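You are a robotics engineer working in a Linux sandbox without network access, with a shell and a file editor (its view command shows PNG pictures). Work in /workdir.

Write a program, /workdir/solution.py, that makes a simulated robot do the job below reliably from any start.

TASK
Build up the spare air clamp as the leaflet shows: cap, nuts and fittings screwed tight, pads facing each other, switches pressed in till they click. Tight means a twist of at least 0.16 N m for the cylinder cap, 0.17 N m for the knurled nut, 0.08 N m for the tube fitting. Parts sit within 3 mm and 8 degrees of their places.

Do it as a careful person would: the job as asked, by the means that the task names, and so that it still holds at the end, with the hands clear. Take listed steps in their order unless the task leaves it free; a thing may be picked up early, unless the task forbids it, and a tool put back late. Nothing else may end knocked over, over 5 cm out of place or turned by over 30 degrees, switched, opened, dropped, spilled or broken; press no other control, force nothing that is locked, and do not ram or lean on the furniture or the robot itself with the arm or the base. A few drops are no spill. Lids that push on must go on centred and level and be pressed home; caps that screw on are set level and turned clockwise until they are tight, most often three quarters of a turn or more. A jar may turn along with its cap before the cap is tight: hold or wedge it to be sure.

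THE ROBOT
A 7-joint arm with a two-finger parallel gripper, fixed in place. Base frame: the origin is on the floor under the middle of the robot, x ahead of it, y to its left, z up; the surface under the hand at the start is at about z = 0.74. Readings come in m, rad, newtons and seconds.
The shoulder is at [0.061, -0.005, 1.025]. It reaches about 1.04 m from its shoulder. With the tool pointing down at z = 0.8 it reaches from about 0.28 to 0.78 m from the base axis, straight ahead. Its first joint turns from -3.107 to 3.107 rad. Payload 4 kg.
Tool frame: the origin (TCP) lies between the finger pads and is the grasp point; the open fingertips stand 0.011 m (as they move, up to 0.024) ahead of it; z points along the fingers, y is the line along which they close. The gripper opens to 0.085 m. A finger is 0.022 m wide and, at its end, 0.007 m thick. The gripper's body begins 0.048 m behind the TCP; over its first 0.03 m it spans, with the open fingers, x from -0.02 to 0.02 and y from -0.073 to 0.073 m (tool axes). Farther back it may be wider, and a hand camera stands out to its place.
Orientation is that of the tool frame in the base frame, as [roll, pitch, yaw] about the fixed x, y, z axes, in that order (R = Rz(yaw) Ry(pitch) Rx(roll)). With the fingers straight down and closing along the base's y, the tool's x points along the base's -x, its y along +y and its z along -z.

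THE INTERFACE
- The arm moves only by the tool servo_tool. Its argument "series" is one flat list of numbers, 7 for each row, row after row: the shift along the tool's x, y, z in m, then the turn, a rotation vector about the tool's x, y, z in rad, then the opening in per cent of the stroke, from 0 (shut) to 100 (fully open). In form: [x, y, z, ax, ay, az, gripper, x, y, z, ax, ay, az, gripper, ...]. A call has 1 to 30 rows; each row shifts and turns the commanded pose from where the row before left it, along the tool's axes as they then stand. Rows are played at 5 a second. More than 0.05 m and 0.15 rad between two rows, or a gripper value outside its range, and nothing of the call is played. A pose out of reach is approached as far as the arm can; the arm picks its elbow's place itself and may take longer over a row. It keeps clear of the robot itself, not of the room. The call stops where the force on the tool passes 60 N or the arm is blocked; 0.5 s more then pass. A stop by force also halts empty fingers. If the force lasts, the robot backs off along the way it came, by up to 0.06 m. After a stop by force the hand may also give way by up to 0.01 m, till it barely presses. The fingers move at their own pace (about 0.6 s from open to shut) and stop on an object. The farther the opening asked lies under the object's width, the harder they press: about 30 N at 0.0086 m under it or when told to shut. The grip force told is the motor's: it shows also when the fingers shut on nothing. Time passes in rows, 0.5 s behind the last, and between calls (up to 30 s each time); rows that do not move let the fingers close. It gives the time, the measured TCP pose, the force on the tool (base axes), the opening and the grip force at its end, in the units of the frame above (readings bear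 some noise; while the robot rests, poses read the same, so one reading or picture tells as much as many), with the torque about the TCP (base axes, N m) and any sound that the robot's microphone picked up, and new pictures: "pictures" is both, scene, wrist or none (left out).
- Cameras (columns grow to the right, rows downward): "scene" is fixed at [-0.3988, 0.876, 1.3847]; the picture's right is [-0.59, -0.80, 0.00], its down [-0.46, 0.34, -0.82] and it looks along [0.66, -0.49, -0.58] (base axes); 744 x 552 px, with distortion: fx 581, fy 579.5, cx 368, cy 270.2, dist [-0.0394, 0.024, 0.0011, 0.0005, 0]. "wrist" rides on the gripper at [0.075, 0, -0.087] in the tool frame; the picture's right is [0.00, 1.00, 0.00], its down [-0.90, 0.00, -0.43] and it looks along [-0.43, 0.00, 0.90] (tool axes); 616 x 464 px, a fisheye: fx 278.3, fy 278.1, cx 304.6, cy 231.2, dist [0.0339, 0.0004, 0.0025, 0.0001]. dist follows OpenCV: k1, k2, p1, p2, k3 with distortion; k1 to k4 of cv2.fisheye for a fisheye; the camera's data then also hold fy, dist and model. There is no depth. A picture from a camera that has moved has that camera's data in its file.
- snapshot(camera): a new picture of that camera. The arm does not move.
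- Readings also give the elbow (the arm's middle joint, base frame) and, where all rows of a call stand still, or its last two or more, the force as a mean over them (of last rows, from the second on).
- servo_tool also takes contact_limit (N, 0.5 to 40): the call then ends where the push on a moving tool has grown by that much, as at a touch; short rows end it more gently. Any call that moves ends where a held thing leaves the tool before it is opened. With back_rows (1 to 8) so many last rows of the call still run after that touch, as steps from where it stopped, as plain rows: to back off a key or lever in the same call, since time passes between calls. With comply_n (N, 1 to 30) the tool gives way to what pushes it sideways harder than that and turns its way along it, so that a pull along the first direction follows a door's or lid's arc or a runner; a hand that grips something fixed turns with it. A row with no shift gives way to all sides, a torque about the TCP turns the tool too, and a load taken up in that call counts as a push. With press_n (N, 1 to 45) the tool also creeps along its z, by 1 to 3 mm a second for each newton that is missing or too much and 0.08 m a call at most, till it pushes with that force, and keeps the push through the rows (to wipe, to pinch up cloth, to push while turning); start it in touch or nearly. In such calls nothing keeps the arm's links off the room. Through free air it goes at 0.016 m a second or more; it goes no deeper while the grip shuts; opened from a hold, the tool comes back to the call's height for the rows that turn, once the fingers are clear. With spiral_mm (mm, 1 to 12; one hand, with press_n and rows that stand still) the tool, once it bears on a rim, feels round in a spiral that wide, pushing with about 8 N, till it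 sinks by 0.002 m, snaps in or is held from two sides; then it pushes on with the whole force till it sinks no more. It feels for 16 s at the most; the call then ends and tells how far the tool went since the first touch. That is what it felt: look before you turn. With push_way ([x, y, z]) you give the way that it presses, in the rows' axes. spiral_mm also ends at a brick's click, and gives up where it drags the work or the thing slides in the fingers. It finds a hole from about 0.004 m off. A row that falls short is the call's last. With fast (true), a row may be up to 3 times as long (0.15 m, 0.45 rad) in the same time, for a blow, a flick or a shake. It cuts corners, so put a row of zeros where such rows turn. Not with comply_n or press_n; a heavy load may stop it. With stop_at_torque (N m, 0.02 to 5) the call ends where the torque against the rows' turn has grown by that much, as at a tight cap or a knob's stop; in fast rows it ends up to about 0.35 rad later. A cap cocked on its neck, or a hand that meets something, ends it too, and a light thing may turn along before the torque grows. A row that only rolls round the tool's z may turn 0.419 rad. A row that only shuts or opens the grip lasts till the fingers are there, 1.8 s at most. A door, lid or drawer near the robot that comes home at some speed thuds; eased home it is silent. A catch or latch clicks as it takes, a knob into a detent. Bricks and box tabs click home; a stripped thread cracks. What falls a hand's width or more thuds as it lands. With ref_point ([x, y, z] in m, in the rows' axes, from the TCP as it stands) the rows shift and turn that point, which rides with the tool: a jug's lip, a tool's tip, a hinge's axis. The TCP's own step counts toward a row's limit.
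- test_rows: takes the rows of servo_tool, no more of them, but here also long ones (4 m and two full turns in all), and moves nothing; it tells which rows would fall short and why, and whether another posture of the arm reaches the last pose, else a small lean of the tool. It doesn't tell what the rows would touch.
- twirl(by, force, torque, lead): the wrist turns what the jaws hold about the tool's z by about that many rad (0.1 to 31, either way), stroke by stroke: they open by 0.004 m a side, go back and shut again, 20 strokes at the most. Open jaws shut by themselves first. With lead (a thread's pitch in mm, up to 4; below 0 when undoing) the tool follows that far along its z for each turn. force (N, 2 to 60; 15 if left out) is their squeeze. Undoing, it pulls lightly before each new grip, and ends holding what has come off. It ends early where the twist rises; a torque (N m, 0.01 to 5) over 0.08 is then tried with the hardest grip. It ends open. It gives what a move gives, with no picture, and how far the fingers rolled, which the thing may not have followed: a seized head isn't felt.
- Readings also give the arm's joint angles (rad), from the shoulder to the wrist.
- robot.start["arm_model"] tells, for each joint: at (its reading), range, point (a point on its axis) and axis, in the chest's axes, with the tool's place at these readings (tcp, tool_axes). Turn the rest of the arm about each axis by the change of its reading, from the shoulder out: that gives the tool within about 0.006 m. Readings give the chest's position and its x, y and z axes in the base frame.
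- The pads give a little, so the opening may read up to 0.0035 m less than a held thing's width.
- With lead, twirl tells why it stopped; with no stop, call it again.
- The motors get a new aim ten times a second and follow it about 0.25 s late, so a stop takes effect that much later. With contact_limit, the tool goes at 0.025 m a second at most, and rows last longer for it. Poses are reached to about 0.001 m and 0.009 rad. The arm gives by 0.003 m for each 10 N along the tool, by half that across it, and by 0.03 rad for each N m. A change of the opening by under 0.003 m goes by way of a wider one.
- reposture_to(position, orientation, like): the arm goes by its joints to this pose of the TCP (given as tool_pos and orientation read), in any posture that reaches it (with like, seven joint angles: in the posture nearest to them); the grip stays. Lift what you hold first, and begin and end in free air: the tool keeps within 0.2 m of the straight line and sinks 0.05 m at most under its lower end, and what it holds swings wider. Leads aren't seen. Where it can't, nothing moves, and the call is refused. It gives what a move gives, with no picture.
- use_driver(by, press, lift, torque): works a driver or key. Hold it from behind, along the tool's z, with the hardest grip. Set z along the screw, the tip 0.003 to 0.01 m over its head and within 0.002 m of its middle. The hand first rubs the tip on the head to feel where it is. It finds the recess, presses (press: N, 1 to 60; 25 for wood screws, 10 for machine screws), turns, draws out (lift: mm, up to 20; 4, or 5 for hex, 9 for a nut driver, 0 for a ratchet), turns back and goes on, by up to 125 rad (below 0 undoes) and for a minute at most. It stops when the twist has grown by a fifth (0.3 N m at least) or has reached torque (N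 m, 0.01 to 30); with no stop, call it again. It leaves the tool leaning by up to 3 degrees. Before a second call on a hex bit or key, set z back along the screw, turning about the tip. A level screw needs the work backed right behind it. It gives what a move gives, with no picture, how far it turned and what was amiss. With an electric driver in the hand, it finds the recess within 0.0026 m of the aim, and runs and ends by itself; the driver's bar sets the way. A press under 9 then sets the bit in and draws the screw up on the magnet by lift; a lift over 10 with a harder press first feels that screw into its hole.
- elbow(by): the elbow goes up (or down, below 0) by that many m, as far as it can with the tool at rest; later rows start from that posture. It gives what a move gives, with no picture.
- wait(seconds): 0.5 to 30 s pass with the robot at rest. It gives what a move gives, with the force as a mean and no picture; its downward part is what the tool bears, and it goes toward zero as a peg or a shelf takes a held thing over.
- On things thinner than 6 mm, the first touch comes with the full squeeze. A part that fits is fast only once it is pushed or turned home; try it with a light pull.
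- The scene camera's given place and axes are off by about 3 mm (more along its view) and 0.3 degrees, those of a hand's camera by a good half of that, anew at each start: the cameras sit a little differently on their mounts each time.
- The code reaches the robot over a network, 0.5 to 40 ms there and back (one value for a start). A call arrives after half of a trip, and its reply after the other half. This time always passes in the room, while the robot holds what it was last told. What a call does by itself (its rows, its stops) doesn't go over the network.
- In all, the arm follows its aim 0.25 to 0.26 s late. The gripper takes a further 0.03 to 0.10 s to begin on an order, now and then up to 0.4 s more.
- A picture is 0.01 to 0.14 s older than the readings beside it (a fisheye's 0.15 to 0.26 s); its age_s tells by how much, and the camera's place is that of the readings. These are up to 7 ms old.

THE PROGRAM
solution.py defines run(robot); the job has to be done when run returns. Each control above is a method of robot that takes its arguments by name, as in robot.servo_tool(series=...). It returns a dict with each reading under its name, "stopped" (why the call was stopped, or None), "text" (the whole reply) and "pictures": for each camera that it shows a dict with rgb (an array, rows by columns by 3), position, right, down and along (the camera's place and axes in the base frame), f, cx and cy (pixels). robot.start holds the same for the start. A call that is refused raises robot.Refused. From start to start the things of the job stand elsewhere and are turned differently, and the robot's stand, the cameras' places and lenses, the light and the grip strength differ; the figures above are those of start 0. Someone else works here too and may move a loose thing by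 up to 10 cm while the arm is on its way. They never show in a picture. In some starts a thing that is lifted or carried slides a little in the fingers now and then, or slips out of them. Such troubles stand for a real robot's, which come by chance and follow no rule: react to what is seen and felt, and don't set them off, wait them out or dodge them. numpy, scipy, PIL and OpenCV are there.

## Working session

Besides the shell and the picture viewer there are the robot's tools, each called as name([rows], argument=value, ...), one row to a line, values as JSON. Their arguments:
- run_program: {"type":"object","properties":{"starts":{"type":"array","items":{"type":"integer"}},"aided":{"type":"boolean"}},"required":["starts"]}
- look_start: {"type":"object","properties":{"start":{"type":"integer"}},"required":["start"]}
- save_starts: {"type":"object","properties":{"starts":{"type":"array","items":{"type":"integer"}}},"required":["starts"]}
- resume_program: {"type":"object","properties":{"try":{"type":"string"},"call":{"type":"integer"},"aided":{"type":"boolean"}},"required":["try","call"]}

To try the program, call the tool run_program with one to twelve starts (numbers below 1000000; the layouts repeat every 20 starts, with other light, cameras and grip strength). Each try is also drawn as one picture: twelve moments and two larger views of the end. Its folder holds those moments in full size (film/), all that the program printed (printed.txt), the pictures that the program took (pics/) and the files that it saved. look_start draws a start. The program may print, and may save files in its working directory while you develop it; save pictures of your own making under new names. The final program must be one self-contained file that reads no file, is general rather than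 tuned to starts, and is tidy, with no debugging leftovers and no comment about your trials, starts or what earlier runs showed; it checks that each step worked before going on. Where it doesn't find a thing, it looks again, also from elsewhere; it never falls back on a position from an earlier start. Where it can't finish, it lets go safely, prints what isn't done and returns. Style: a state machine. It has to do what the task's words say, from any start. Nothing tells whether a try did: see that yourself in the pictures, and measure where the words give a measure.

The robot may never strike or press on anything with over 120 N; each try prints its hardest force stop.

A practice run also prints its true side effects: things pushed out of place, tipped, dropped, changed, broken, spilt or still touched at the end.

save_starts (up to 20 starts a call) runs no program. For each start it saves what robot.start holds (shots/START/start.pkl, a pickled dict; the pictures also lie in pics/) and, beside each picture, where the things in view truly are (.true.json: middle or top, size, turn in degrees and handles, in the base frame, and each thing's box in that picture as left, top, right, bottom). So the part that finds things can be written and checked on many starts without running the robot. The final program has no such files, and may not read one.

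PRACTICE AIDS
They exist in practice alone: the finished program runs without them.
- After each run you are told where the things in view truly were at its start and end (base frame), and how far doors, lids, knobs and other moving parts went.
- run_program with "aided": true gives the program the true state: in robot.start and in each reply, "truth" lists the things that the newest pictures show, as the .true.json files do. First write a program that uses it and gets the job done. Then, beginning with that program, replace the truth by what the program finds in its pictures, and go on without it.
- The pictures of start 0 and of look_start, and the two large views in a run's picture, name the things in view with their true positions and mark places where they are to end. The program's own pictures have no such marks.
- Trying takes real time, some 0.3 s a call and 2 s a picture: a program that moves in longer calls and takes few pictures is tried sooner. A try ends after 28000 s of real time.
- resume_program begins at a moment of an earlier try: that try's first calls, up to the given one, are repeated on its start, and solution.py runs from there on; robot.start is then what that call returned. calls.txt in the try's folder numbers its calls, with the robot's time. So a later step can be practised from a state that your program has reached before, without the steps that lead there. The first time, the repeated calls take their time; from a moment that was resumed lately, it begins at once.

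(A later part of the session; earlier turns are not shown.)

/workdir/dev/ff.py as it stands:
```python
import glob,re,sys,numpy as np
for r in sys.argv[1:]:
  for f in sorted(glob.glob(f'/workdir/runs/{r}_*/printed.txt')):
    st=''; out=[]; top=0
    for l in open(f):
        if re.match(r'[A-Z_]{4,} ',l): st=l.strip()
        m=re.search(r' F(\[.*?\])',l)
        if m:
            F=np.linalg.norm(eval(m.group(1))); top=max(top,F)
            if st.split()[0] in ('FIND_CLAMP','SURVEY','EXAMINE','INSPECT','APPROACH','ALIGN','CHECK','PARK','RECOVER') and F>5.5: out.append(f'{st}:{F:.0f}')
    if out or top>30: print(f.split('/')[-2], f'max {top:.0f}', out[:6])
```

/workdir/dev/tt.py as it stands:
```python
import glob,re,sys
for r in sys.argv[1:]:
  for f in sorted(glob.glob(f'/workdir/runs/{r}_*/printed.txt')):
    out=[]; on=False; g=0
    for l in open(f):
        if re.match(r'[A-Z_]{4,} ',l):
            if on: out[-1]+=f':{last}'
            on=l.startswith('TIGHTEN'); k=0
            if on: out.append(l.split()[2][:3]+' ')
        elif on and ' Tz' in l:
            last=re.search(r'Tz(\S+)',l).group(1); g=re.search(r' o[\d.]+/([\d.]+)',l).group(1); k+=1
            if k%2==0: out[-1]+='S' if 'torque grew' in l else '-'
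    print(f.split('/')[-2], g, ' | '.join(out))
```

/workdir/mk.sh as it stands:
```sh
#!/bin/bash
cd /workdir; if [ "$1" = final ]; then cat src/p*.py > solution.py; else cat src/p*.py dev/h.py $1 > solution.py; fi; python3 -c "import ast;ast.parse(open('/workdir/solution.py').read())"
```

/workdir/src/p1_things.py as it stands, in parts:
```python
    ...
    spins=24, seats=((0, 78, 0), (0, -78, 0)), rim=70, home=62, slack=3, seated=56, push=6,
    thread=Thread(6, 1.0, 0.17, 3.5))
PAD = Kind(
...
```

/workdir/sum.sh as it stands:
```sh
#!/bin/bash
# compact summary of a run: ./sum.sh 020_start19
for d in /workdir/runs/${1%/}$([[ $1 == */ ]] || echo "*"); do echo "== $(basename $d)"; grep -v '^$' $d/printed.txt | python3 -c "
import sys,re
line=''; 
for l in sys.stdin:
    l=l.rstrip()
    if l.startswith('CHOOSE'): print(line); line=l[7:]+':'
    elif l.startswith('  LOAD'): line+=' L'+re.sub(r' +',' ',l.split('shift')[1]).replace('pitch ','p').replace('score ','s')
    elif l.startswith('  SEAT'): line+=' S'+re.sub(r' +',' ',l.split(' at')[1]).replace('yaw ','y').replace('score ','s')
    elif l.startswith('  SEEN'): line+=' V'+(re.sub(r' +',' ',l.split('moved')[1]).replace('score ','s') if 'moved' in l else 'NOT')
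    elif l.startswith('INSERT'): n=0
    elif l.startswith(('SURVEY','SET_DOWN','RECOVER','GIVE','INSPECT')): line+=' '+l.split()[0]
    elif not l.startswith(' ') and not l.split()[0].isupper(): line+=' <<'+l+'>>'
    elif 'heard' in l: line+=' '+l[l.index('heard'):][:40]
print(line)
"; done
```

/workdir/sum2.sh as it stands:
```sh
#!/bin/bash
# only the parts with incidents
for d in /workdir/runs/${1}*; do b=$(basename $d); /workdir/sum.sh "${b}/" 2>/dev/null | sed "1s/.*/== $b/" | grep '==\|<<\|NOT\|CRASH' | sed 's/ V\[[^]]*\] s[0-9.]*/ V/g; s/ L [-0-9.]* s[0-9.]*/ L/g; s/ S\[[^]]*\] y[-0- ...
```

```bash
cd /workdir; cat src/p5_bench.py
```

```text
# ---------------------------------------------------------------- planning

HOVER = 75 * MM
ROOM = 12 * MM
DRAG = 35 * MM
LEANS = np.arange(-60, 46, 7.5) * DEG
SKEWS = np.arange(-30, 31, 15) * DEG
PROBE = Shape(rods=[(0, 0, 2, 0, 10, '')], step=10)


def tool_for(T, grip, side=1, lean=0.0, edge=0):
    """The tool's pose to take a part at T. With edge at 1 or -1 a corner of the pads takes it."""
    axis = side * T[:3, :3] @ grip.axis
    axes = facing(np.arctan2(-axis[0], axis[1]), lean)
    on_pads = (6.5 * MM * edge, 0, fingertip(grip.width) - (6 - 1.5 * abs(edge)) * MM)
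    return pose(apply(T, grip.point), turn(swing(axes[:, 1], axis)) @ axes) @ pose(-np.array(on_pads))


def touches(point, way, lean):
    """Poses of a tool with this lean whose shut fingertips bear on the point, or reach back to it along the way."""
    for ahead, eighth, quarter in product((0, 6, 9.5), range(8 if lean else 1), range(4)):
        if ahead < 7 or quarter % 2 == lean == 0:
            tilt = turn(UP * eighth * np.pi / 4) @ way * lean
            axes = turn(tilt) @ facing(np.arctan2(way[1], way[0]) + quarter * np.pi / 2)
            lowest = np.clip(-5 * axes[2, :2], -1, 1) * (9, 6) * MM
            yield pose(point + way * ahead * MM, axes) @ pose((*-lowest, -fingertip(0)))


@dataclass
class Seat:
    """The place of a part on the clamp. The hand is free to turn a round part by arc to either side."""
    kind: Kind
    pose: np.ndarray
    arc: float = 0.0

    @property
    def first_stroke(self):
        return min(self.arc, 0.6) if self.kind.thread else 0.0

    def at(self, height, yaw=0.0):
        """The part's pose with its foot at this height over the table, in mm."""
        return self.pose @ flat(0, 0, (height - self.kind.seated) * MM, yaw)

    def bears(self, thing):
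        """Whether the thing stands in or on the seat."""
        return thing.upright and length((thing.pose - self.pose)[:2, 3]) < 3 * MM

    def may_hold(self, thing):
        """Whether the thing looks as if it had slid in."""
        off = (thing.pose - self.at(self.kind.home))[:3, 3]
        return thing.down[2] < -0.97 and length(off[:2]) < 4 * MM and off[2] < (self.kind.slack + 1) * MM

    def is_filled_by(self, thing):
        return bool(thing) and self.bears(thing) and abs((thing.pose - self.pose)[2, 3]) < 3.5 * MM


@dataclass
class Grasp:
    """A way to pick up a thing. hold is the thing's pose in the tool's frame.

    goal is the thing as it is to be set down, if it can't be fitted from this hold.
    """
    thing: Thing
    grip: Grip
    tool: np.ndarray
    hold: np.ndarray
    opening: float
    cost: float
    goal: Thing = None


class Bench:
    """What is known of the table: the clamp, the leaflet, the mat's outline, the loose and the fitted things."""

    def __init__(self, clamp):
        self.clamp, self.leaflet, self.mat = clamp, None, None
        self.loose, self.fitted = [], {}

    def bodies(self, *but):
        return [body for body in (self.clamp, self.leaflet, *self.fitted.values(), *self.loose)
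                if body and body not in but]

    def room(self, tool, width, load=None, but=None):
        """How near the hand and its load come to anything on the table."""
        others = self.bodies(but)
        gap = hand(tool, width).gap(others)
        return Body(load.shape, tool @ load.pose).gap(others, gap) if load else gap

    def inside(self, point):
        """How far the point is inside of the mat's outline."""
        return cv2.pointPolygonTest(np.float32(self.mat / MM), point[:2] / MM, True) * MM

    def search(self, views, centre, half, cell, kinds):
        """Things of these kinds that the views show and that aren't known yet."""
        known = self.bodies(self.leaflet)
        return find_things(lay_out(views, centre, half, cell, self.mat, self.leaflet, known), kinds, known)

    def sightings(self, views, kind):
        """A few points at which a thing of this kind may lie unnoticed."""
        known = self.bodies(self.leaflet)
        return sightings(lay_out(views, self.clamp.middle, 0.5, 2 * MM, self.mat, self.leaflet, known), kind)[:4]

    def identify(self, views, kind, point, expected=None):
        known = self.bodies(self.leaflet)
        plans = lay_out(views, point, 0.2, 1.5 * MM, self.mat, self.leaflet, known)
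        return identify_in_space(plans, kind, point, known, expected)

    def take_stock(self, views, kinds, wide):
        """Finds the leaflet, the mat within wide of the clamp, and the loose things of these kinds.

        Returns those that are not where one was known to be.
        """
        centre, before = self.clamp.pose[:3, 3], self.loose
        plans = [Plan(view, centre, 0.5, 3 * MM) for view in views]
        self.leaflet = find_leaflet(plans, self.clamp) or self.leaflet
        self.mat = mat_outline(plans, self.clamp, wide)
        seen = [settle(views, thing, self.bodies(thing)) for thing in before]
        self.loose = [thing for thing in seen if thing.score > 0.5]
        missing = Counter(kinds) - Counter(thing.kind for thing in self.loose)
        self.loose += self.search(views, centre, 0.5, 2 * MM, list(missing.elements()))
        return [thing for thing in self.loose
                if not (thing.upright and any(length(thing.middle - old.middle) < 2 * MM for old in before))]

    def refresh(self, view, centre, target=None):
        """Brings the loose things round the centre up to date. Returns the target as it now stands, if it is seen."""
        missing, renewed = [], {}
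        for thing in list(self.loose):
            if thing.kind is RACK or length((thing.middle - centre)[:2]) > 170 * MM:
                continue
            cover = self.bodies(thing)
            if thing is target or in_sight(view, thing, cover):
                self.loose.remove(thing)
                seen = polish([view], settle([view], thing, cover), cover)
                if thing is target and thing.kind is PAD and abs(thing.down[0]) < 0.5:
                    seen = right_way_round(view, seen, cover)
                if seen.score > 0.45:
                    renewed[thing] = seen
                    self.loose.append(seen)
                else:
                    missing.append(thing)
        found = self.search([view], centre, 0.22, 1.5 * MM, [thing.kind for thing in missing]) if missing else []
        for thing in missing:
            alike = [other for other in found if other.kind is thing.kind]
            if alike:
                renewed[thing] = min(alike, key=lambda other: length(other.middle - thing.middle))
                found.remove(renewed[thing])
            if alike or thing is not target:
                self.loose.append(renewed.get(thing, thing))
        return renewed.get(target)

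    def seat(self, kind, index):
        x, y, yaw = kind.seats[index]
        T = self.clamp.pose @ flat(x * MM, y * MM, kind.seated * MM, yaw * DEG)
        if kind is PAD:
            T = self.fitted[JAW, index].pose @ inverse(self.seat(JAW, index).pose) @ T
        if not kind.round:
            return Seat(kind, T)
        grip, runs = kind.grips[0], [[]]
        lowest = T[:3, 3] + UP * (0 if kind.thread else kind.home - kind.seated) * MM
        for heading in azimuth(T[:3, 3]) + np.arange(40, 321, 5) * DEG:
            tool = tool_for(flat(*lowest, heading), grip)
            if reachable(tool) and self.room(tool, grip.width + 8 * MM) > 2 * MM:
                runs[-1].append(heading)
            else:
                runs.append([])
        run = max(runs, key=len) or [yaw_of(T) + np.pi / 2]
        return Seat(kind, flat(*T[:3, 3], np.mean(run)), np.ptp(run) / 2)

    def route(self, start, roll, goal, width, load=None):
        """Poses from start to goal that keep clear of everything, or None."""
        def clear(poses, room):
            return (all(0.25 < posture(T).span < FULL_SPAN + 5 * MM and leeway(T) > least for T in poses)
                    and all(self.room(T, width, load) >= room for T in poses))

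        def high(poses):
            bodies = [body for T in poses for body in (hand(T, width), load and Body(load.shape, T @ load.pose))]
            return min(body.bottom for body in bodies if body) > TABLE + 58 * MM

        def via(T, height, pull, plumb):
            T = turned(T, -tilt_and_heading(T)[0] * plumb, T[:3, 3])
            return raised(shifted(T, turn(UP * azimuth(T[:3, 3])) @ (-pull, 0, 0)), height - T[2, 3])

        top, least = max(start[2, 3], goal[2, 3]), min(0, leeway(start), leeway(goal)) - 0.05
        vias = [(start, goal)] + [(via(start, top + rise, *way), via(goal, top + rise, *way))
                                  for *way, rise in product((0, 0.05, 0.1), (0, 1), (0, 0.03, 0.06, 0.1))]
        near = 0.7 * min(ROOM, self.room(start, width, load), self.room(goal, width, load))
        for a, b in vias:
            across = between(a, b, ROOM, roll)
            if high(across) and clear(across, ROOM) and clear(between(start, a, ROOM) + between(b, goal, ROOM), near):
                legs = between(start, a, 30 * MM), between(a, b, 40 * MM, roll), between(b, goal, 25 * MM)
                return [*legs[0], a, *legs[1], b, *legs[2]]
        return None

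    def grasp(self, thing, T, grip, side, lean, skew):
        """A way to take the thing, seen as standing at T, or None. The fingers turn it by skew as they shut."""
        T = turned(T, UP * skew, apply(T, grip.point))
        tools = []
        for edge in grip.edges:
            low = tool_for(T, grip, side, lean, edge)
            if not (reachable(low) and reachable(shifted(low, UP * 30 * MM))):
                continue
            least = max(0, 1.5 * MM - headroom(low, grip.width))
            for lift in least + np.array((0,) if thing.upright else (0, 2, 4, 6)) * MM:
                tool = shifted(low, UP * lift)
                x, _, z = apply(inverse(tool) @ T, grip.point)
                if (depth := min(11 * MM - abs(x), fingertip(grip.width) - z)) > 0.4 * MM:
                    tools.append((0.3 * abs(edge) + 50 * lift + max(0, 1.5 - depth / (2 * MM)), tool))
        spares = (np.array((16, 8)) + 24 * abs(skew)) * MM
        for (cost, tool), spare in product(sorted(tools, key=lambda pair: pair[0]), spares):
            room = self.room(tool, grip.width + spare, but=thing)
            if (room > 1.5 * MM and hand(tool, grip.width + spare).gap([thing]) > 1 * MM
                    and (thing.upright or self.room(tool, grip.width, but=thing) > 0.5 * MM)):
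                cost += ((3 * MM / room) ** 2 + 4 * MM / spare + abs(lean) + 6 * abs(skew) + 0.5 * (side < 0)
                         + 0.1 * abs(posture(tool).roll) + 3 * abs(tool[2, 1]))
                return Grasp(thing, grip, tool, inverse(tool) @ T, grip.width + spare, cost)
        return None

    def grasps(self, thing, grips, leans, skews=(0,)):
        """The ways to take the thing with these grips, leans and skews, the best first."""
        kind = thing.kind
        if abs(thing.down[2]) > 0.8:
            spins = 2 * np.pi * np.arange(kind.spins) / kind.spins
        else:
            spins = np.array((0, -30, 30) if kind.round else (0,)) * DEG
        sides = (1,) if kind.round and len(spins) == kind.spins else SIDES
        found = [self.grasp(thing, T, grip, *way)
                 for T, grip, *way in product([thing.pose @ flat(0, 0, 0, spin) for spin in spins], grips, sides, leans,
                                              skews if thing.upright and not kind.round else (0,))
                 if abs(T[2, :3] @ grip.axis) < 0.6]
        return sorted(filter(None, found), key=lambda grasp: grasp.cost)

    def suits(self, seat, hold, but):
        """Whether a part in this hold can be brought home."""
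        kind = seat.kind
        width = kind.grips[0].width + 8 * MM
        tools = [seat.at(kind.home, yaw) @ inverse(hold) for yaw in (0, -seat.first_stroke)]
        return (all(reachable(tool) and self.room(tool, width, but=but) > 1.5 * MM for tool in tools)
                and reachable(seat.at(kind.rim + 15) @ inverse(hold)))

    def on_seat(self, view, seat, heights):
        """The part as the view shows it in its seat, with its foot at about one of these heights, or None."""
        cover = [Body(CLAMP.shape, shifted(self.clamp.pose, -UP * 2 * MM)), *self.fitted.values()]
        things = [Thing.of(seat.kind, seat.at(height)) for height in heights]
        if seat.kind is JAW:
            things = [settle([view], thing, cover) for thing in things]
        seen = max((locate_on_seat(view, thing, cover) for thing in things), key=lambda thing: thing.score)
        colour, _ = likeness([Plan(view, seen.middle, 0.22, 1.5 * MM)], seen)
        return seen if seen.score + colour / 2 > seat.kind.sure else None

    def spots(self, thing):
        """A few free places on the mat to set the thing down, well within reach."""
        rated = []
        for x, y in product(np.arange(-200, 121, 40) * MM, np.arange(-280, 281, 40) * MM):
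            spot = apply(self.clamp.pose, (x, y, 0))
            room = min(self.inside(spot), Body(PROBE, pose(spot)).gap(self.bodies(thing), 80 * MM))
            if room > thing.shape.radius + 12 * MM:
                rated.append((0.3 * remoteness(spot) + 0.05 * length(spot - thing.middle) - room, spot))
        spots = []
        for _, spot in sorted(rated, key=lambda pair: pair[0]):
            if all(length(spot - other) > 70 * MM for other in spots):
                spots.append(spot)
        return spots[:4]

    def goals(self, thing, hold, width, rests, spots):
        """The thing as it could be let go from this hold, to rest in these ways at these spots."""
        slant = thing.kind.slant * DEG
        for down in rests:
            way = hold[:3, :3] @ down
            lean = np.arctan2(way[0], way[2])
            lean -= np.clip(lean - np.clip(lean, -50 * DEG, 40 * DEG), -slant, slant)
            for spot, bearing in product(spots if abs(way[1]) < 0.1 else (), (180, 135, 225, 90, 270, 45, 315, 0)):
                T = pose(axes=facing(azimuth(spot) + bearing * DEG, lean)) @ hold
                body = Body(thing.shape, T)
                T = shifted(T, spot - (*body.middle[:2], body.bottom))
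                fall = -1.5 * MM - headroom(T @ inverse(hold), width)
                if fall > (0 if down[2] < -0.9 else 6 * MM):
                    break
                T = shifted(T, UP * max(fall, 0))
                tool = T @ inverse(hold)
                if (reachable(tool) and reachable(shifted(tool, UP * HOVER))
                        and self.room(tool, width + 12 * MM, but=thing) > 8 * MM):
                    yield Thing.of(thing.kind, T)

    def plan(self, thing, seat, moves, spots):
        """The first grasp of a way to bring the thing home that sets it down this often on the way, or None."""
        kind = thing.kind
        if moves == 0:
            grasps = (grasp for lean in (0, 3, 8, 15, 25) if thing.upright
                      for grasp in self.grasps(thing, kind.grips[:1], {-lean * DEG, lean * DEG}))
            return next((grasp for grasp in grasps if self.suits(seat, grasp.hold, thing)), None)
        rests = [down for down in kind.rests if down[2] < (-0.9, 0.8, 2)[moves - 1]]
        options = (replace(grasp, goal=goal, cost=grasp.cost + 2 * lean_of(goal.pose @ inverse(grasp.hold)) ** 2)
                   for grasp in self.grasps(thing, kind.grips, LEANS, SKEWS)
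                   for goal in islice(self.goals(thing, grasp.hold, grasp.grip.width, rests, spots), 4))
        return next((grasp for grasp in sorted(islice(options, 200), key=lambda grasp: grasp.cost)[:12]
                     if self.without(thing).plan(grasp.goal.settled, seat, moves - 1, spots)), None)

    def drag(self, thing):
        """The tool's first pose and its shift to draw the thing into the open under the shut fingertips, or None."""
        others, corners = self.bodies(thing), apply(thing.pose, thing.shape.corners)
        top = corners[:, 2].max()
        crest = np.array([*corners[corners[:, 2] > top - 2 * MM, :2].mean(0), top])
        rated = []
        for way in [turn(UP * angle) @ AHEAD for angle in np.arange(0, 360, 22.5) * DEG]:
            path = [Body(thing.shape, shifted(thing.pose, way * DRAG * u + UP * 1 * MM)) for u in np.linspace(0, 1, 9)]
            free = max(body.overlap(others) for body in path) <= path[0].overlap(others)
            if free and self.inside(path[-1].middle) > min(25 * MM, self.inside(thing.middle) + DRAG / 2):
                rated.append((path[-1].gap(others, 40 * MM) - 0.3 * remoteness(path[-1].middle), way))
        ways = [way for _, way in sorted(rated, key=lambda pair: -pair[0])]
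        for lean, way in product(np.array((0, 20, 35, 50)) * DEG, ways):
            for tool in touches(crest, way, lean):
                tools = [shifted(tool, way * DRAG * u) for u in np.linspace(0, 1, 4)]
                path = chain(tools, (raised(T, by) for T in tools[::3] for by in (HOVER / 2, HOVER)))
                if all(map(reachable, tools)) and all(self.room(T, 0, but=thing) > 1.5 * MM for T in path):
                    return tool, way * DRAG
        return None

    def without(self, thing):
        bench = copy(self)
        bench.loose = [other for other in self.loose if other is not thing]
        return bench

    def choose(self, things, seat):
        """The easiest grasp that helps to bring one of these things home, or None."""
        for moves in range(4):
            plans = [self.plan(thing, seat, moves, self.spots(thing) if moves else ()) for thing in things]
            if any(plans):
                return min(filter(None, plans), key=lambda grasp: grasp.cost)
        return None
```

```bash
cd /workdir; sed -i 's/Thread(6, 1.0, 0.17, 3.5)/Thread(6, 1.0, 0.17, 2.5)/' src/p1_things.py; ./mk.sh; grep -n "Thread(6" solution.py
```

```text
362:    thread=Thread(6, 1.0, 0.17, 2.5))
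```

run_program(starts=[66,68,73,94,95,96,97,98])

```text
start 66: the program ran to its end; ended at 1098 s after 526 calls; force stops 0; side effects: none; picture: runs/039_start66/film.png
truly, at the start (base frame, m): brass piston middle [0.341, 0.335, 0.765], turned 153.0 degrees; piston spring middle [0.553, 0.42, 0.747], turned 172.0 degrees; clamp jaw middle [0.264, 0.355, 0.767], turned 44.0 degrees; grip pad middle [0.448, 0.455, 0.759], turned 153.0 degrees; clamp jaw middle [0.351, 0.467, 0.767], turned -81.0 degrees; grip pad middle [0.701, 0.215, 0.759], turned 103.0 degrees; cylinder cap middle [0.462, 0.686, 0.747], turned 173.0 degrees; knurled nut middle [0.562, 0.046, 0.747], turned 111.0 degrees; tube fitting middle [0.241, 0.485, 0.755], turned 77.0 degrees; reed switch middle [0.441, 0.153, 0.759], turned -45.0 degrees; knurled nut middle [0.615, 0.348, 0.747], turned 165.0 degrees; tube fitting middle [0.546, 0.171, 0.748], turned 9.0 degrees; reed switch middle [0.469, 0.125, 0.759], turned -45.0 degrees
truly, at the end (base frame, m): brass piston middle [0.489, 0.33, 0.791], turned 146.0 degrees; clamp jaw middle [0.446, 0.374, 0.815], turned 135.0 degrees; grip pad middle [0.515, 0.306, 0.829], turned -45.0 degrees; clamp jaw middle [0.534, 0.286, 0.815], turned -45.0 degrees; grip pad middle [0.466, 0.355, 0.829], turned 135.0 degrees; cylinder cap middle [0.49, 0.33, 0.795], turned 18.0 degrees; knurled nut middle [0.545, 0.275, 0.803], turned 43.0 degrees; tube fitting middle [0.469, 0.264, 0.778], turned 46.0 degrees; reed switch middle [0.531, 0.344, 0.783], turned -45.0 degrees; knurled nut middle [0.435, 0.385, 0.803], turned 67.0 degrees; tube fitting middle [0.424, 0.309, 0.778], turned 36.0 degrees; reed switch middle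 [0.504, 0.371, 0.783], turned -46.0 degrees; leaflet middle [0.67, 0.497, 0.873], turned -44.0 degrees; red plug middle [0.756, 0.047, 0.746], turned -45.0 degrees

start 68: the program ran to its end; ended at 1028 s after 483 calls; force stops 0; side effects: none; picture: runs/039_start68/film.png
truly, at the start (base frame, m): brass piston middle [0.611, 0.458, 0.765], turned -55.0 degrees; piston spring middle [0.222, 0.353, 0.747], turned -52.0 degrees; clamp jaw middle [0.407, 0.508, 0.767], turned 1.0 degrees; grip pad middle [0.671, 0.048, 0.759], turned 53.0 degrees; clamp jaw middle [0.324, 0.445, 0.767], turned -16.0 degrees; grip pad middle [0.64, 0.374, 0.759], turned -130.0 degrees; cylinder cap middle [0.492, 0.673, 0.747], turned -123.0 degrees; knurled nut middle [0.404, 0.299, 0.747], turned -176.0 degrees; tube fitting middle [0.701, 0.271, 0.755], turned -8.0 degrees; reed switch middle [0.511, 0.153, 0.759], turned -45.0 degrees; knurled nut middle [0.528, 0.074, 0.747], turned 28.0 degrees; tube fitting middle [0.75, 0.321, 0.755], turned 140.0 degrees; reed switch middle [0.54, 0.125, 0.759], turned -45.0 degrees; contact bridge middle [0.139, 0.575, 0.755], turned -45.0 degrees; contact bridge middle [0.168, 0.603, 0.755], turned -45.0 degrees; contact bridge middle [0.196, 0.631, 0.755], turned -45.0 degrees
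truly, at the end (base frame, m): brass piston middle [0.56, 0.33, 0.791], turned -66.0 degrees; clamp jaw middle [0.517, 0.374, 0.815], turned 134.0 degrees; grip pad middle [0.536, 0.354, 0.829], turned 134.0 degrees; clamp jaw middle [0.605, 0.286, 0.815], turned -45.0 degrees; grip pad middle [0.585, 0.306, 0.829], turned -46.0 degrees; cylinder cap middle [0.561, 0.33, 0.795], turned -134.0 degrees; knurled nut middle [0.506, 0.385, 0.803], turned 71.0 degrees; tube fitting middle [0.494, 0.309, 0.778], turned 23.0 degrees; reed switch middle [0.575, 0.371, 0.783], turned -45.0 degrees; knurled nut middle [0.616, 0.275, 0.803], turned -87.0 degrees; tube fitting middle [0.54, 0.264, 0.778], turned 154.0 degrees; reed switch middle [0.602, 0.344, 0.783], turned -44.0 degrees; leaflet middle [0.748, 0.519, 0.873], turned -45.0 degrees; red plug middle [0.827, 0.047, 0.746], turned -45.0 degrees

start 73: the program ran to its end; ended at 1227 s after 618 calls; force stops 0; side effects: none; picture: runs/039_start73/film.png
truly, at the start (base frame, m): brass piston middle [0.155, 0.497, 0.765], turned 70.0 degrees; piston spring middle [0.344, 0.629, 0.747], turned 176.0 degrees; clamp jaw middle [-0.029, 0.586, 0.767], turned -58.0 degrees; grip pad middle [0.388, 0.442, 0.759], turned -61.0 degrees; clamp jaw middle [0.064, 0.529, 0.767], turned -74.0 degrees; grip pad middle [0.305, 0.665, 0.759], turned 120.0 degrees; cylinder cap middle [0.21, 0.676, 0.747], turned 16.0 degrees; knurled nut middle [0.435, 0.51, 0.747], turned 175.0 degrees; tube fitting middle [0.356, 0.421, 0.748], turned -135.0 degrees; reed switch middle [0.228, 0.366, 0.759], turned -45.0 degrees; knurled nut middle [0.407, 0.402, 0.747], turned 115.0 degrees; tube fitting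 middle [0.242, 0.289, 0.755], turned -67.0 degrees; reed switch middle [0.257, 0.337, 0.759], turned -45.0 degrees; red plug middle [0.544, 0.259, 0.746], turned -45.0 degrees; red lead middle [0.484, 0.168, 0.743]; red plug middle [0.575, 0.228, 0.746], turned -45.0 degrees
truly, at the end (base frame, m): brass piston middle [0.278, 0.542, 0.791], turned 59.0 degrees; clamp jaw middle [0.322, 0.499, 0.815], turned -45.0 degrees; grip pad middle [0.302, 0.518, 0.829], turned -45.0 degrees; clamp jaw middle [0.234, 0.586, 0.815], turned 135.0 degrees; grip pad middle [0.254, 0.567, 0.829], turned 135.0 degrees; cylinder cap middle [0.278, 0.542, 0.795], turned -20.0 degrees; knurled nut middle [0.223, 0.598, 0.803], turned -133.0 degrees; tube fitting middle [0.211, 0.521, 0.778], turned 149.0 degrees; reed switch middle [0.319, 0.556, 0.783], turned -44.0 degrees; knurled nut middle [0.333, 0.487, 0.803], turned -73.0 degrees; tube fitting middle [0.257, 0.476, 0.778], turned -79.0 degrees; reed switch middle [0.292, 0.583, 0.783], turned -44.0 degrees; leaflet middle [0.451, 0.735, 0.873], turned -46.0 degrees; red plug middle [0.544, 0.259, 0.746], turned -45.0 degrees

start 94: the program ran to its end; ended at 982 s after 469 calls; force stops 0; side effects: none; picture: runs/039_start94/film.png
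truly, at the start (base frame, m): brass piston middle [0.105, 0.534, 0.765], turned 102.0 degrees; piston spring middle [0.474, 0.512, 0.747], turned 163.0 degrees; clamp jaw middle [0.128, 0.631, 0.767], turned -179.0 degrees; grip pad middle [0.199, 0.543, 0.759], turned 168.0 degrees; clamp jaw middle [0.17, 0.764, 0.767], turned -38.0 degrees; grip pad middle [0.488, 0.426, 0.759], turned 92.0 degrees; cylinder cap middle [0.098, 0.717, 0.747], turned -1.0 degrees; knurled nut middle [0.392, 0.42, 0.747], turned -74.0 degrees; tube fitting middle [0.047, 0.683, 0.755], turned 61.0 degrees; reed switch middle [0.264, 0.401, 0.759], turned -45.0 degrees; knurled nut middle [0.34, 0.405, 0.747], turned 130.0 degrees; tube fitting middle [0.196, 0.707, 0.755], turned 57.0 degrees; reed switch middle [0.292, 0.373, 0.759], turned -45.0 degrees
truly, at the end (base frame, m): brass piston middle [0.313, 0.578, 0.791], turned 78.0 degrees; clamp jaw middle [0.269, 0.622, 0.815], turned 135.0 degrees; grip pad middle [0.338, 0.554, 0.829], turned -45.0 degrees; clamp jaw middle [0.357, 0.534, 0.815], turned -45.0 degrees; grip pad middle [0.289, 0.603, 0.829], turned 135.0 degrees; cylinder cap middle [0.313, 0.578, 0.795], turned -26.0 degrees; knurled nut middle [0.368, 0.523, 0.803], turned 172.0 degrees; tube fitting middle [0.247, 0.556, 0.778], turned 18.0 degrees; reed switch middle [0.354, 0.592, 0.783], turned -44.0 degrees; knurled nut middle [0.258, 0.633, 0.803], turned 178.0 degrees; tube fitting middle [0.292, 0.511, 0.778], turned 25.0 degrees; reed switch middle [0.327, 0.619, 0.783], turned -44.0 degrees; leaflet middle [0.493, 0.717, 0.873], turned -49.0 degrees; red plug middle [0.579, 0.295, 0.746], turned -45.0 degrees

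start 95: the program ran to its end; ended at 1007 s after 483 calls; force stops 0; side effects: none; picture: runs/039_start95/film.png
truly, at the start (base frame, m): brass piston middle [0.401, 0.281, 0.765], turned 53.0 degrees; piston spring middle [0.598, 0.363, 0.747], turned -173.0 degrees; clamp jaw middle [0.511, 0.513, 0.767], turned -92.0 degrees; grip pad middle [0.642, 0.417, 0.759], turned -44.0 degrees; clamp jaw middle [0.609, 0.505, 0.767], turned -22.0 degrees; grip pad middle [0.365, 0.334, 0.759], turned 83.0 degrees; cylinder cap middle [0.384, 0.424, 0.747], turned 137.0 degrees; knurled nut middle [0.52, 0.086, 0.747], turned 142.0 degrees; tube fitting middle [0.442, 0.161, 0.755], turned 145.0 degrees; reed switch middle [0.37, 0.197, 0.759], turned -90.0 degrees; knurled nut middle [0.392, 0.07, 0.747], turned 113.0 degrees; tube fitting middle [0.628, 0.239, 0.755], turned -110.0 degrees; reed switch middle [0.37, 0.157, 0.759], turned -90.0 degrees
truly, at the end (base frame, m): brass piston middle [0.53, 0.288, 0.791], turned 40.0 degrees; clamp jaw middle [0.53, 0.35, 0.815], turned 89.0 degrees; grip pad middle [0.53, 0.253, 0.829], turned -92.0 degrees; clamp jaw middle [0.53, 0.225, 0.815], turned -92.0 degrees; grip pad middle [0.53, 0.322, 0.829], turned 89.0 degrees; cylinder cap middle [0.53, 0.287, 0.795], turned 106.0 degrees; knurled nut middle [0.53, 0.365, 0.803], turned -165.0 degrees; tube fitting middle [0.468, 0.255, 0.778], turned 100.0 degrees; reed switch middle [0.569, 0.268, 0.783], turned -90.0 degrees; knurled nut middle [0.53, 0.209, 0.803], turned 164.0 degrees; tube fitting middle [0.468, 0.319, 0.778], turned -139.0 degrees; reed switch middle [0.569, 0.306, 0.783], turned -89.0 degrees; leaflet middle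 [0.781, 0.319, 0.873], turned -92.0 degrees; red plug middle [0.518, -0.101, 0.746], turned -90.0 degrees

start 96: the program ran to its end; ended at 962 s after 453 calls; force stops 0; side effects: none; picture: runs/039_start96/film.png
truly, at the start (base frame, m): brass piston middle [0.499, 0.415, 0.765], turned 67.0 degrees; piston spring middle [0.716, 0.422, 0.747], turned -99.0 degrees; clamp jaw middle [0.502, 0.492, 0.767], turned -95.0 degrees; grip pad middle [0.691, 0.055, 0.759], turned -5.0 degrees; clamp jaw middle [0.605, 0.517, 0.767], turned 34.0 degrees; grip pad middle [0.726, 0.158, 0.759], turned -12.0 degrees; cylinder cap middle [0.431, 0.519, 0.747], turned 86.0 degrees; knurled nut middle [0.58, 0.131, 0.747], turned -5.0 degrees; tube fitting middle [0.525, 0.004, 0.755], turned 174.0 degrees; reed switch middle [0.47, 0.197, 0.759], turned -90.0 degrees; knurled nut middle [0.515, 0.175, 0.747], turned 119.0 degrees; tube fitting middle [0.72, 0.317, 0.755], turned 87.0 degrees; reed switch middle [0.47, 0.157, 0.759], turned -90.0 degrees
truly, at the end (base frame, m): brass piston middle [0.63, 0.287, 0.791], turned 50.0 degrees; clamp jaw middle [0.63, 0.226, 0.815], turned -90.0 degrees; grip pad middle [0.63, 0.322, 0.829], turned 89.0 degrees; clamp jaw middle [0.63, 0.349, 0.815], turned 90.0 degrees; grip pad middle [0.63, 0.253, 0.829], turned -90.0 degrees; cylinder cap middle [0.63, 0.287, 0.795], turned 69.0 degrees; knurled nut middle [0.63, 0.365, 0.803], turned 35.0 degrees; tube fitting middle [0.568, 0.319, 0.778], turned 177.0 degrees; reed switch middle [0.669, 0.268, 0.783], turned -89.0 degrees; knurled nut middle [0.63, 0.209, 0.803], turned 1.0 degrees; tube fitting middle [0.568, 0.255, 0.778], turned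 57.0 degrees; reed switch middle [0.669, 0.306, 0.783], turned -91.0 degrees; leaflet middle [0.88, 0.319, 0.873], turned -92.0 degrees; red plug middle [0.618, -0.101, 0.746], turned -90.0 degrees

start 97: the program ran to its end; ended at 1308 s after 626 calls; force stops 0; side effects: none; picture: runs/039_start97/film.png
truly, at the start (base frame, m): brass piston middle [0.068, 0.599, 0.765], turned -15.0 degrees; piston spring middle [0.322, 0.344, 0.747], turned -108.0 degrees; clamp jaw middle [0.319, 0.662, 0.767], turned -37.0 degrees; grip pad middle [0.479, 0.498, 0.759], turned -161.0 degrees; clamp jaw middle [0.157, 0.658, 0.767], turned -44.0 degrees; grip pad middle [0.457, 0.311, 0.759], turned 140.0 degrees; cylinder cap middle [0.243, 0.823, 0.747], turned -89.0 degrees; knurled nut middle [0.404, 0.582, 0.747], turned -47.0 degrees; tube fitting middle [0.182, 0.455, 0.755], turned 124.0 degrees; reed switch middle [0.264, 0.33, 0.759], turned -45.0 degrees; knurled nut middle [0.144, 0.58, 0.747], turned 112.0 degrees; tube fitting middle [0.344, 0.604, 0.748], turned 137.0 degrees; reed switch middle [0.292, 0.302, 0.759], turned -45.0 degrees; leaflet middle [0.496, 0.69, 0.873], turned -45.0 degrees; red plug middle [0.579, 0.224, 0.746], turned -45.0 degrees
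truly, at the end (base frame, m): brass piston middle [0.313, 0.507, 0.791], turned -41.0 degrees; clamp jaw middle [0.357, 0.463, 0.815], turned -45.0 degrees; grip pad middle [0.338, 0.482, 0.829], turned -44.0 degrees; clamp jaw middle [0.269, 0.551, 0.815], turned 135.0 degrees; grip pad middle [0.289, 0.532, 0.829], turned 135.0 degrees; cylinder cap middle [0.313, 0.507, 0.795], turned 95.0 degrees; knurled nut middle [0.258, 0.562, 0.803], turned 1.0 degrees; tube fitting middle [0.292, 0.441, 0.778], turned 92.0 degrees; reed switch middle [0.354, 0.521, 0.783], turned -45.0 degrees; knurled nut middle [0.368, 0.452, 0.803], turned 58.0 degrees; tube fitting middle [0.247, 0.486, 0.778], turned -78.0 degrees; reed switch middle [0.327, 0.548, 0.783], turned -45.0 degrees; leaflet middle [0.496, 0.69, 0.873], turned -45.0 degrees; red plug middle [0.579, 0.224, 0.746], turned -45.0 degrees

start 98: the program ran to its end; ended at 1000 s after 493 calls; force stops 0; side effects: none; picture: runs/039_start98/film.png
truly, at the start (base frame, m): brass piston middle [0.356, 0.593, 0.765], turned 7.0 degrees; piston spring middle [0.294, 0.511, 0.747], turned 22.0 degrees; clamp jaw middle [0.394, 0.518, 0.767], turned 122.0 degrees; grip pad middle [0.55, 0.022, 0.759], turned -112.0 degrees; clamp jaw middle [0.465, 0.475, 0.767], turned 124.0 degrees; grip pad middle [0.625, 0.155, 0.759], turned 120.0 degrees; cylinder cap middle [0.244, 0.445, 0.747], turned 176.0 degrees; knurled nut middle [0.267, 0.327, 0.747], turned 6.0 degrees; tube fitting middle [0.566, 0.073, 0.755], turned 122.0 degrees; reed switch middle [0.441, 0.153, 0.759], turned -45.0 degrees; knurled nut middle [0.622, 0.334, 0.747], turned 105.0 degrees; tube fitting middle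 [0.346, 0.286, 0.755], turned -43.0 degrees; reed switch middle [0.469, 0.125, 0.759], turned -45.0 degrees; leaflet middle [0.663, 0.489, 0.873], turned -46.0 degrees
truly, at the end (base frame, m): brass piston middle [0.49, 0.331, 0.791], turned -2.0 degrees; clamp jaw middle [0.446, 0.374, 0.815], turned 135.0 degrees; grip pad middle [0.515, 0.306, 0.829], turned -45.0 degrees; clamp jaw middle [0.534, 0.287, 0.815], turned -45.0 degrees; grip pad middle [0.466, 0.355, 0.829], turned 135.0 degrees; cylinder cap middle [0.49, 0.33, 0.795], turned 142.0 degrees; knurled nut middle [0.435, 0.385, 0.803], turned -125.0 degrees; tube fitting middle [0.469, 0.264, 0.778], turned 149.0 degrees; reed switch middle [0.504, 0.371, 0.783], turned -45.0 degrees; knurled nut middle [0.545, 0.275, 0.803], turned 5.0 degrees; tube fitting middle [0.424, 0.309, 0.778], turned -42.0 degrees; reed switch middle [0.531, 0.344, 0.783], turned -46.0 degrees; leaflet middle [0.663, 0.489, 0.873], turned -46.0 degrees; red plug middle [0.756, 0.047, 0.746], turned -45.0 degrees
```

```bash
cd /workdir; ./sum2.sh 039 500; python3 dev/ff.py 039; python3 dev/tt.py 039
```

```text
== 039_start66
None t1095: <<The air clamp is built up.>>
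== 039_start68
None t1026: <<The air clamp is built up.>>
== 039_start73
piston t31: V <<pick: the fingers missed the piston>> R SV
tube fitting t980: V L <<insert: the tube fitting does not slide in>> R SET_DOWN L
None t1225: <<The air clamp is built up.>>
== 039_start94
None t980: <<The air clamp is built up.>>
== 039_start95
None t1005: <<The air clamp is built up.>>
== 039_start96
None t959: <<The air clamp is built up.>>
== 039_start97
knurled nut t505: V <<pick: the knurled nut has left the fingers>> R SV
None t1306: <<The air clamp is built up.>>
== 039_start98
piston t30: V <<pick: the fingers missed the piston>> R SV
None t998: <<The air clamp is built up.>>
039_start66 21.1 cap -SS:0.3 | nut ------S-S:0.1 | nut -------SS:0.04 | fit --SS:0.1 | fit --S-S:0.07
039_start68 20.7 cap -SS:0.29 | nut ---S---S:0.03 | nut -------SS:0.08 | fit --SS:0.04 | fit --SS:0.06
039_start73 22.9 cap -SS:0.4 | nut ----S-S:0.18 | nut -----S--S:0.21 | fit -S-S:0.13 | fit --SS:0.13
039_start94 34.2 cap -SS:0.08 | nut -S--S:0.16 | nut -SS:0.27 | fit SS:0.12 | fit -SS:0.13
039_start95 20.2 cap SS:0.29 | nut -S----S:-0.03 | nut ----S-S:0.11 | fit --SS:0.09 | fit S--S:0.13
039_start96 42.9 cap SS:0.75 | nut -SS:0.36 | nut -SS:0.09 | fit SS:0.24 | fit SS:0.23
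039_start97 22.0 cap -SS:0.45 | nut ---------SS:0.05 | nut -S----S:0.1 | fit --SS:0.12 | fit -S-S:0.08
039_start98 32.9 cap SS:0.29 | nut -SS:0.24 | nut -SS:0.03 | fit -SS:0.13 | fit -SS:0.1
```

```bash
cd /workdir; rm -rf keep/src_d; cp -r src keep/src_d; ./mk.sh final; cp solution.py keep/final_b.py; wc -l solution.py; awk 'length>120' solution.py | wc -l; python3 -m pyflakes solution.py 2>&1 | head; grep -n "open(\|truth\|imwrite\|pickle\|np.save\|np.load" solution.py; grep -n "print(" solution.py; grep -n "#" solution.py; python3 - <<'E'
import ast,re,collections
s=open('/workdir/solution.py').read(); t=ast.parse(s)
names=set()
for n in ast.walk(t):
    if isinstance(n,(ast.FunctionDef,ast.ClassDef)): names.add(n.name)
    if isinstance(n,(ast.Import,ast.ImportFrom)):
        for a in n.names: names.add(a.asname or a.name)
for n in t.body:
    if isinstance(n,ast.Assign):
        for m in ast.walk(n.targets[0]):
            if isinstance(m,ast.Name): names.add(m.id)
c=collections.Counter(re.findall(r'\w+',s))
print('used once:',[n for n in names if c[n]<2 and c[n.upper()]<1])
E
md5sum solution.py
```

```text
2061 solution.py
0
python3.13: No module named pyflakes
1647:        print(f'Not done: {left}.' if left else 'The air clamp is built up.')
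1657:            print(f'{state.name.lower()}: {trouble}')
1792:            print('The clamp body is nowhere to be seen.')
1866:            print(f'A {kind.name} is missing; looking again.')
1895:            print(f'The {expected.kind.name} is not where it was; looking again.')
20:# ---------------------------------------------------------------- poses
87:# ---------------------------------------------------------------- shapes
218:# ---------------------------------------------------------------- the things of the job
415:# ---------------------------------------------------------------- pictures
643:# ---------------------------------------------------------------- finding things
647:# What to look at first for each kind of thing: the colour, size and height of a patch in mm, and its least evidence.
951:# ---------------------------------------------------------------- finding what has fallen
1051:# ---------------------------------------------------------------- the arm
1260:# ---------------------------------------------------------------- planning
1591:# ---------------------------------------------------------------- the job
1593:# Places of the camera in the clamp's frame: x, y, heading and height. The first survey ends close over the clamp.
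1661:    # ------------------------------------------------------------ helpers
1777:    # ------------------------------------------------------------ finding
1888:    # ------------------------------------------------------------ fetching
1933:    # ------------------------------------------------------------ fitting
2025:    # ------------------------------------------------------------ ending
used once: ['__post_init__']
9fb03bf78f2c803f0aea7dfaade8d2d2  solution.py
```

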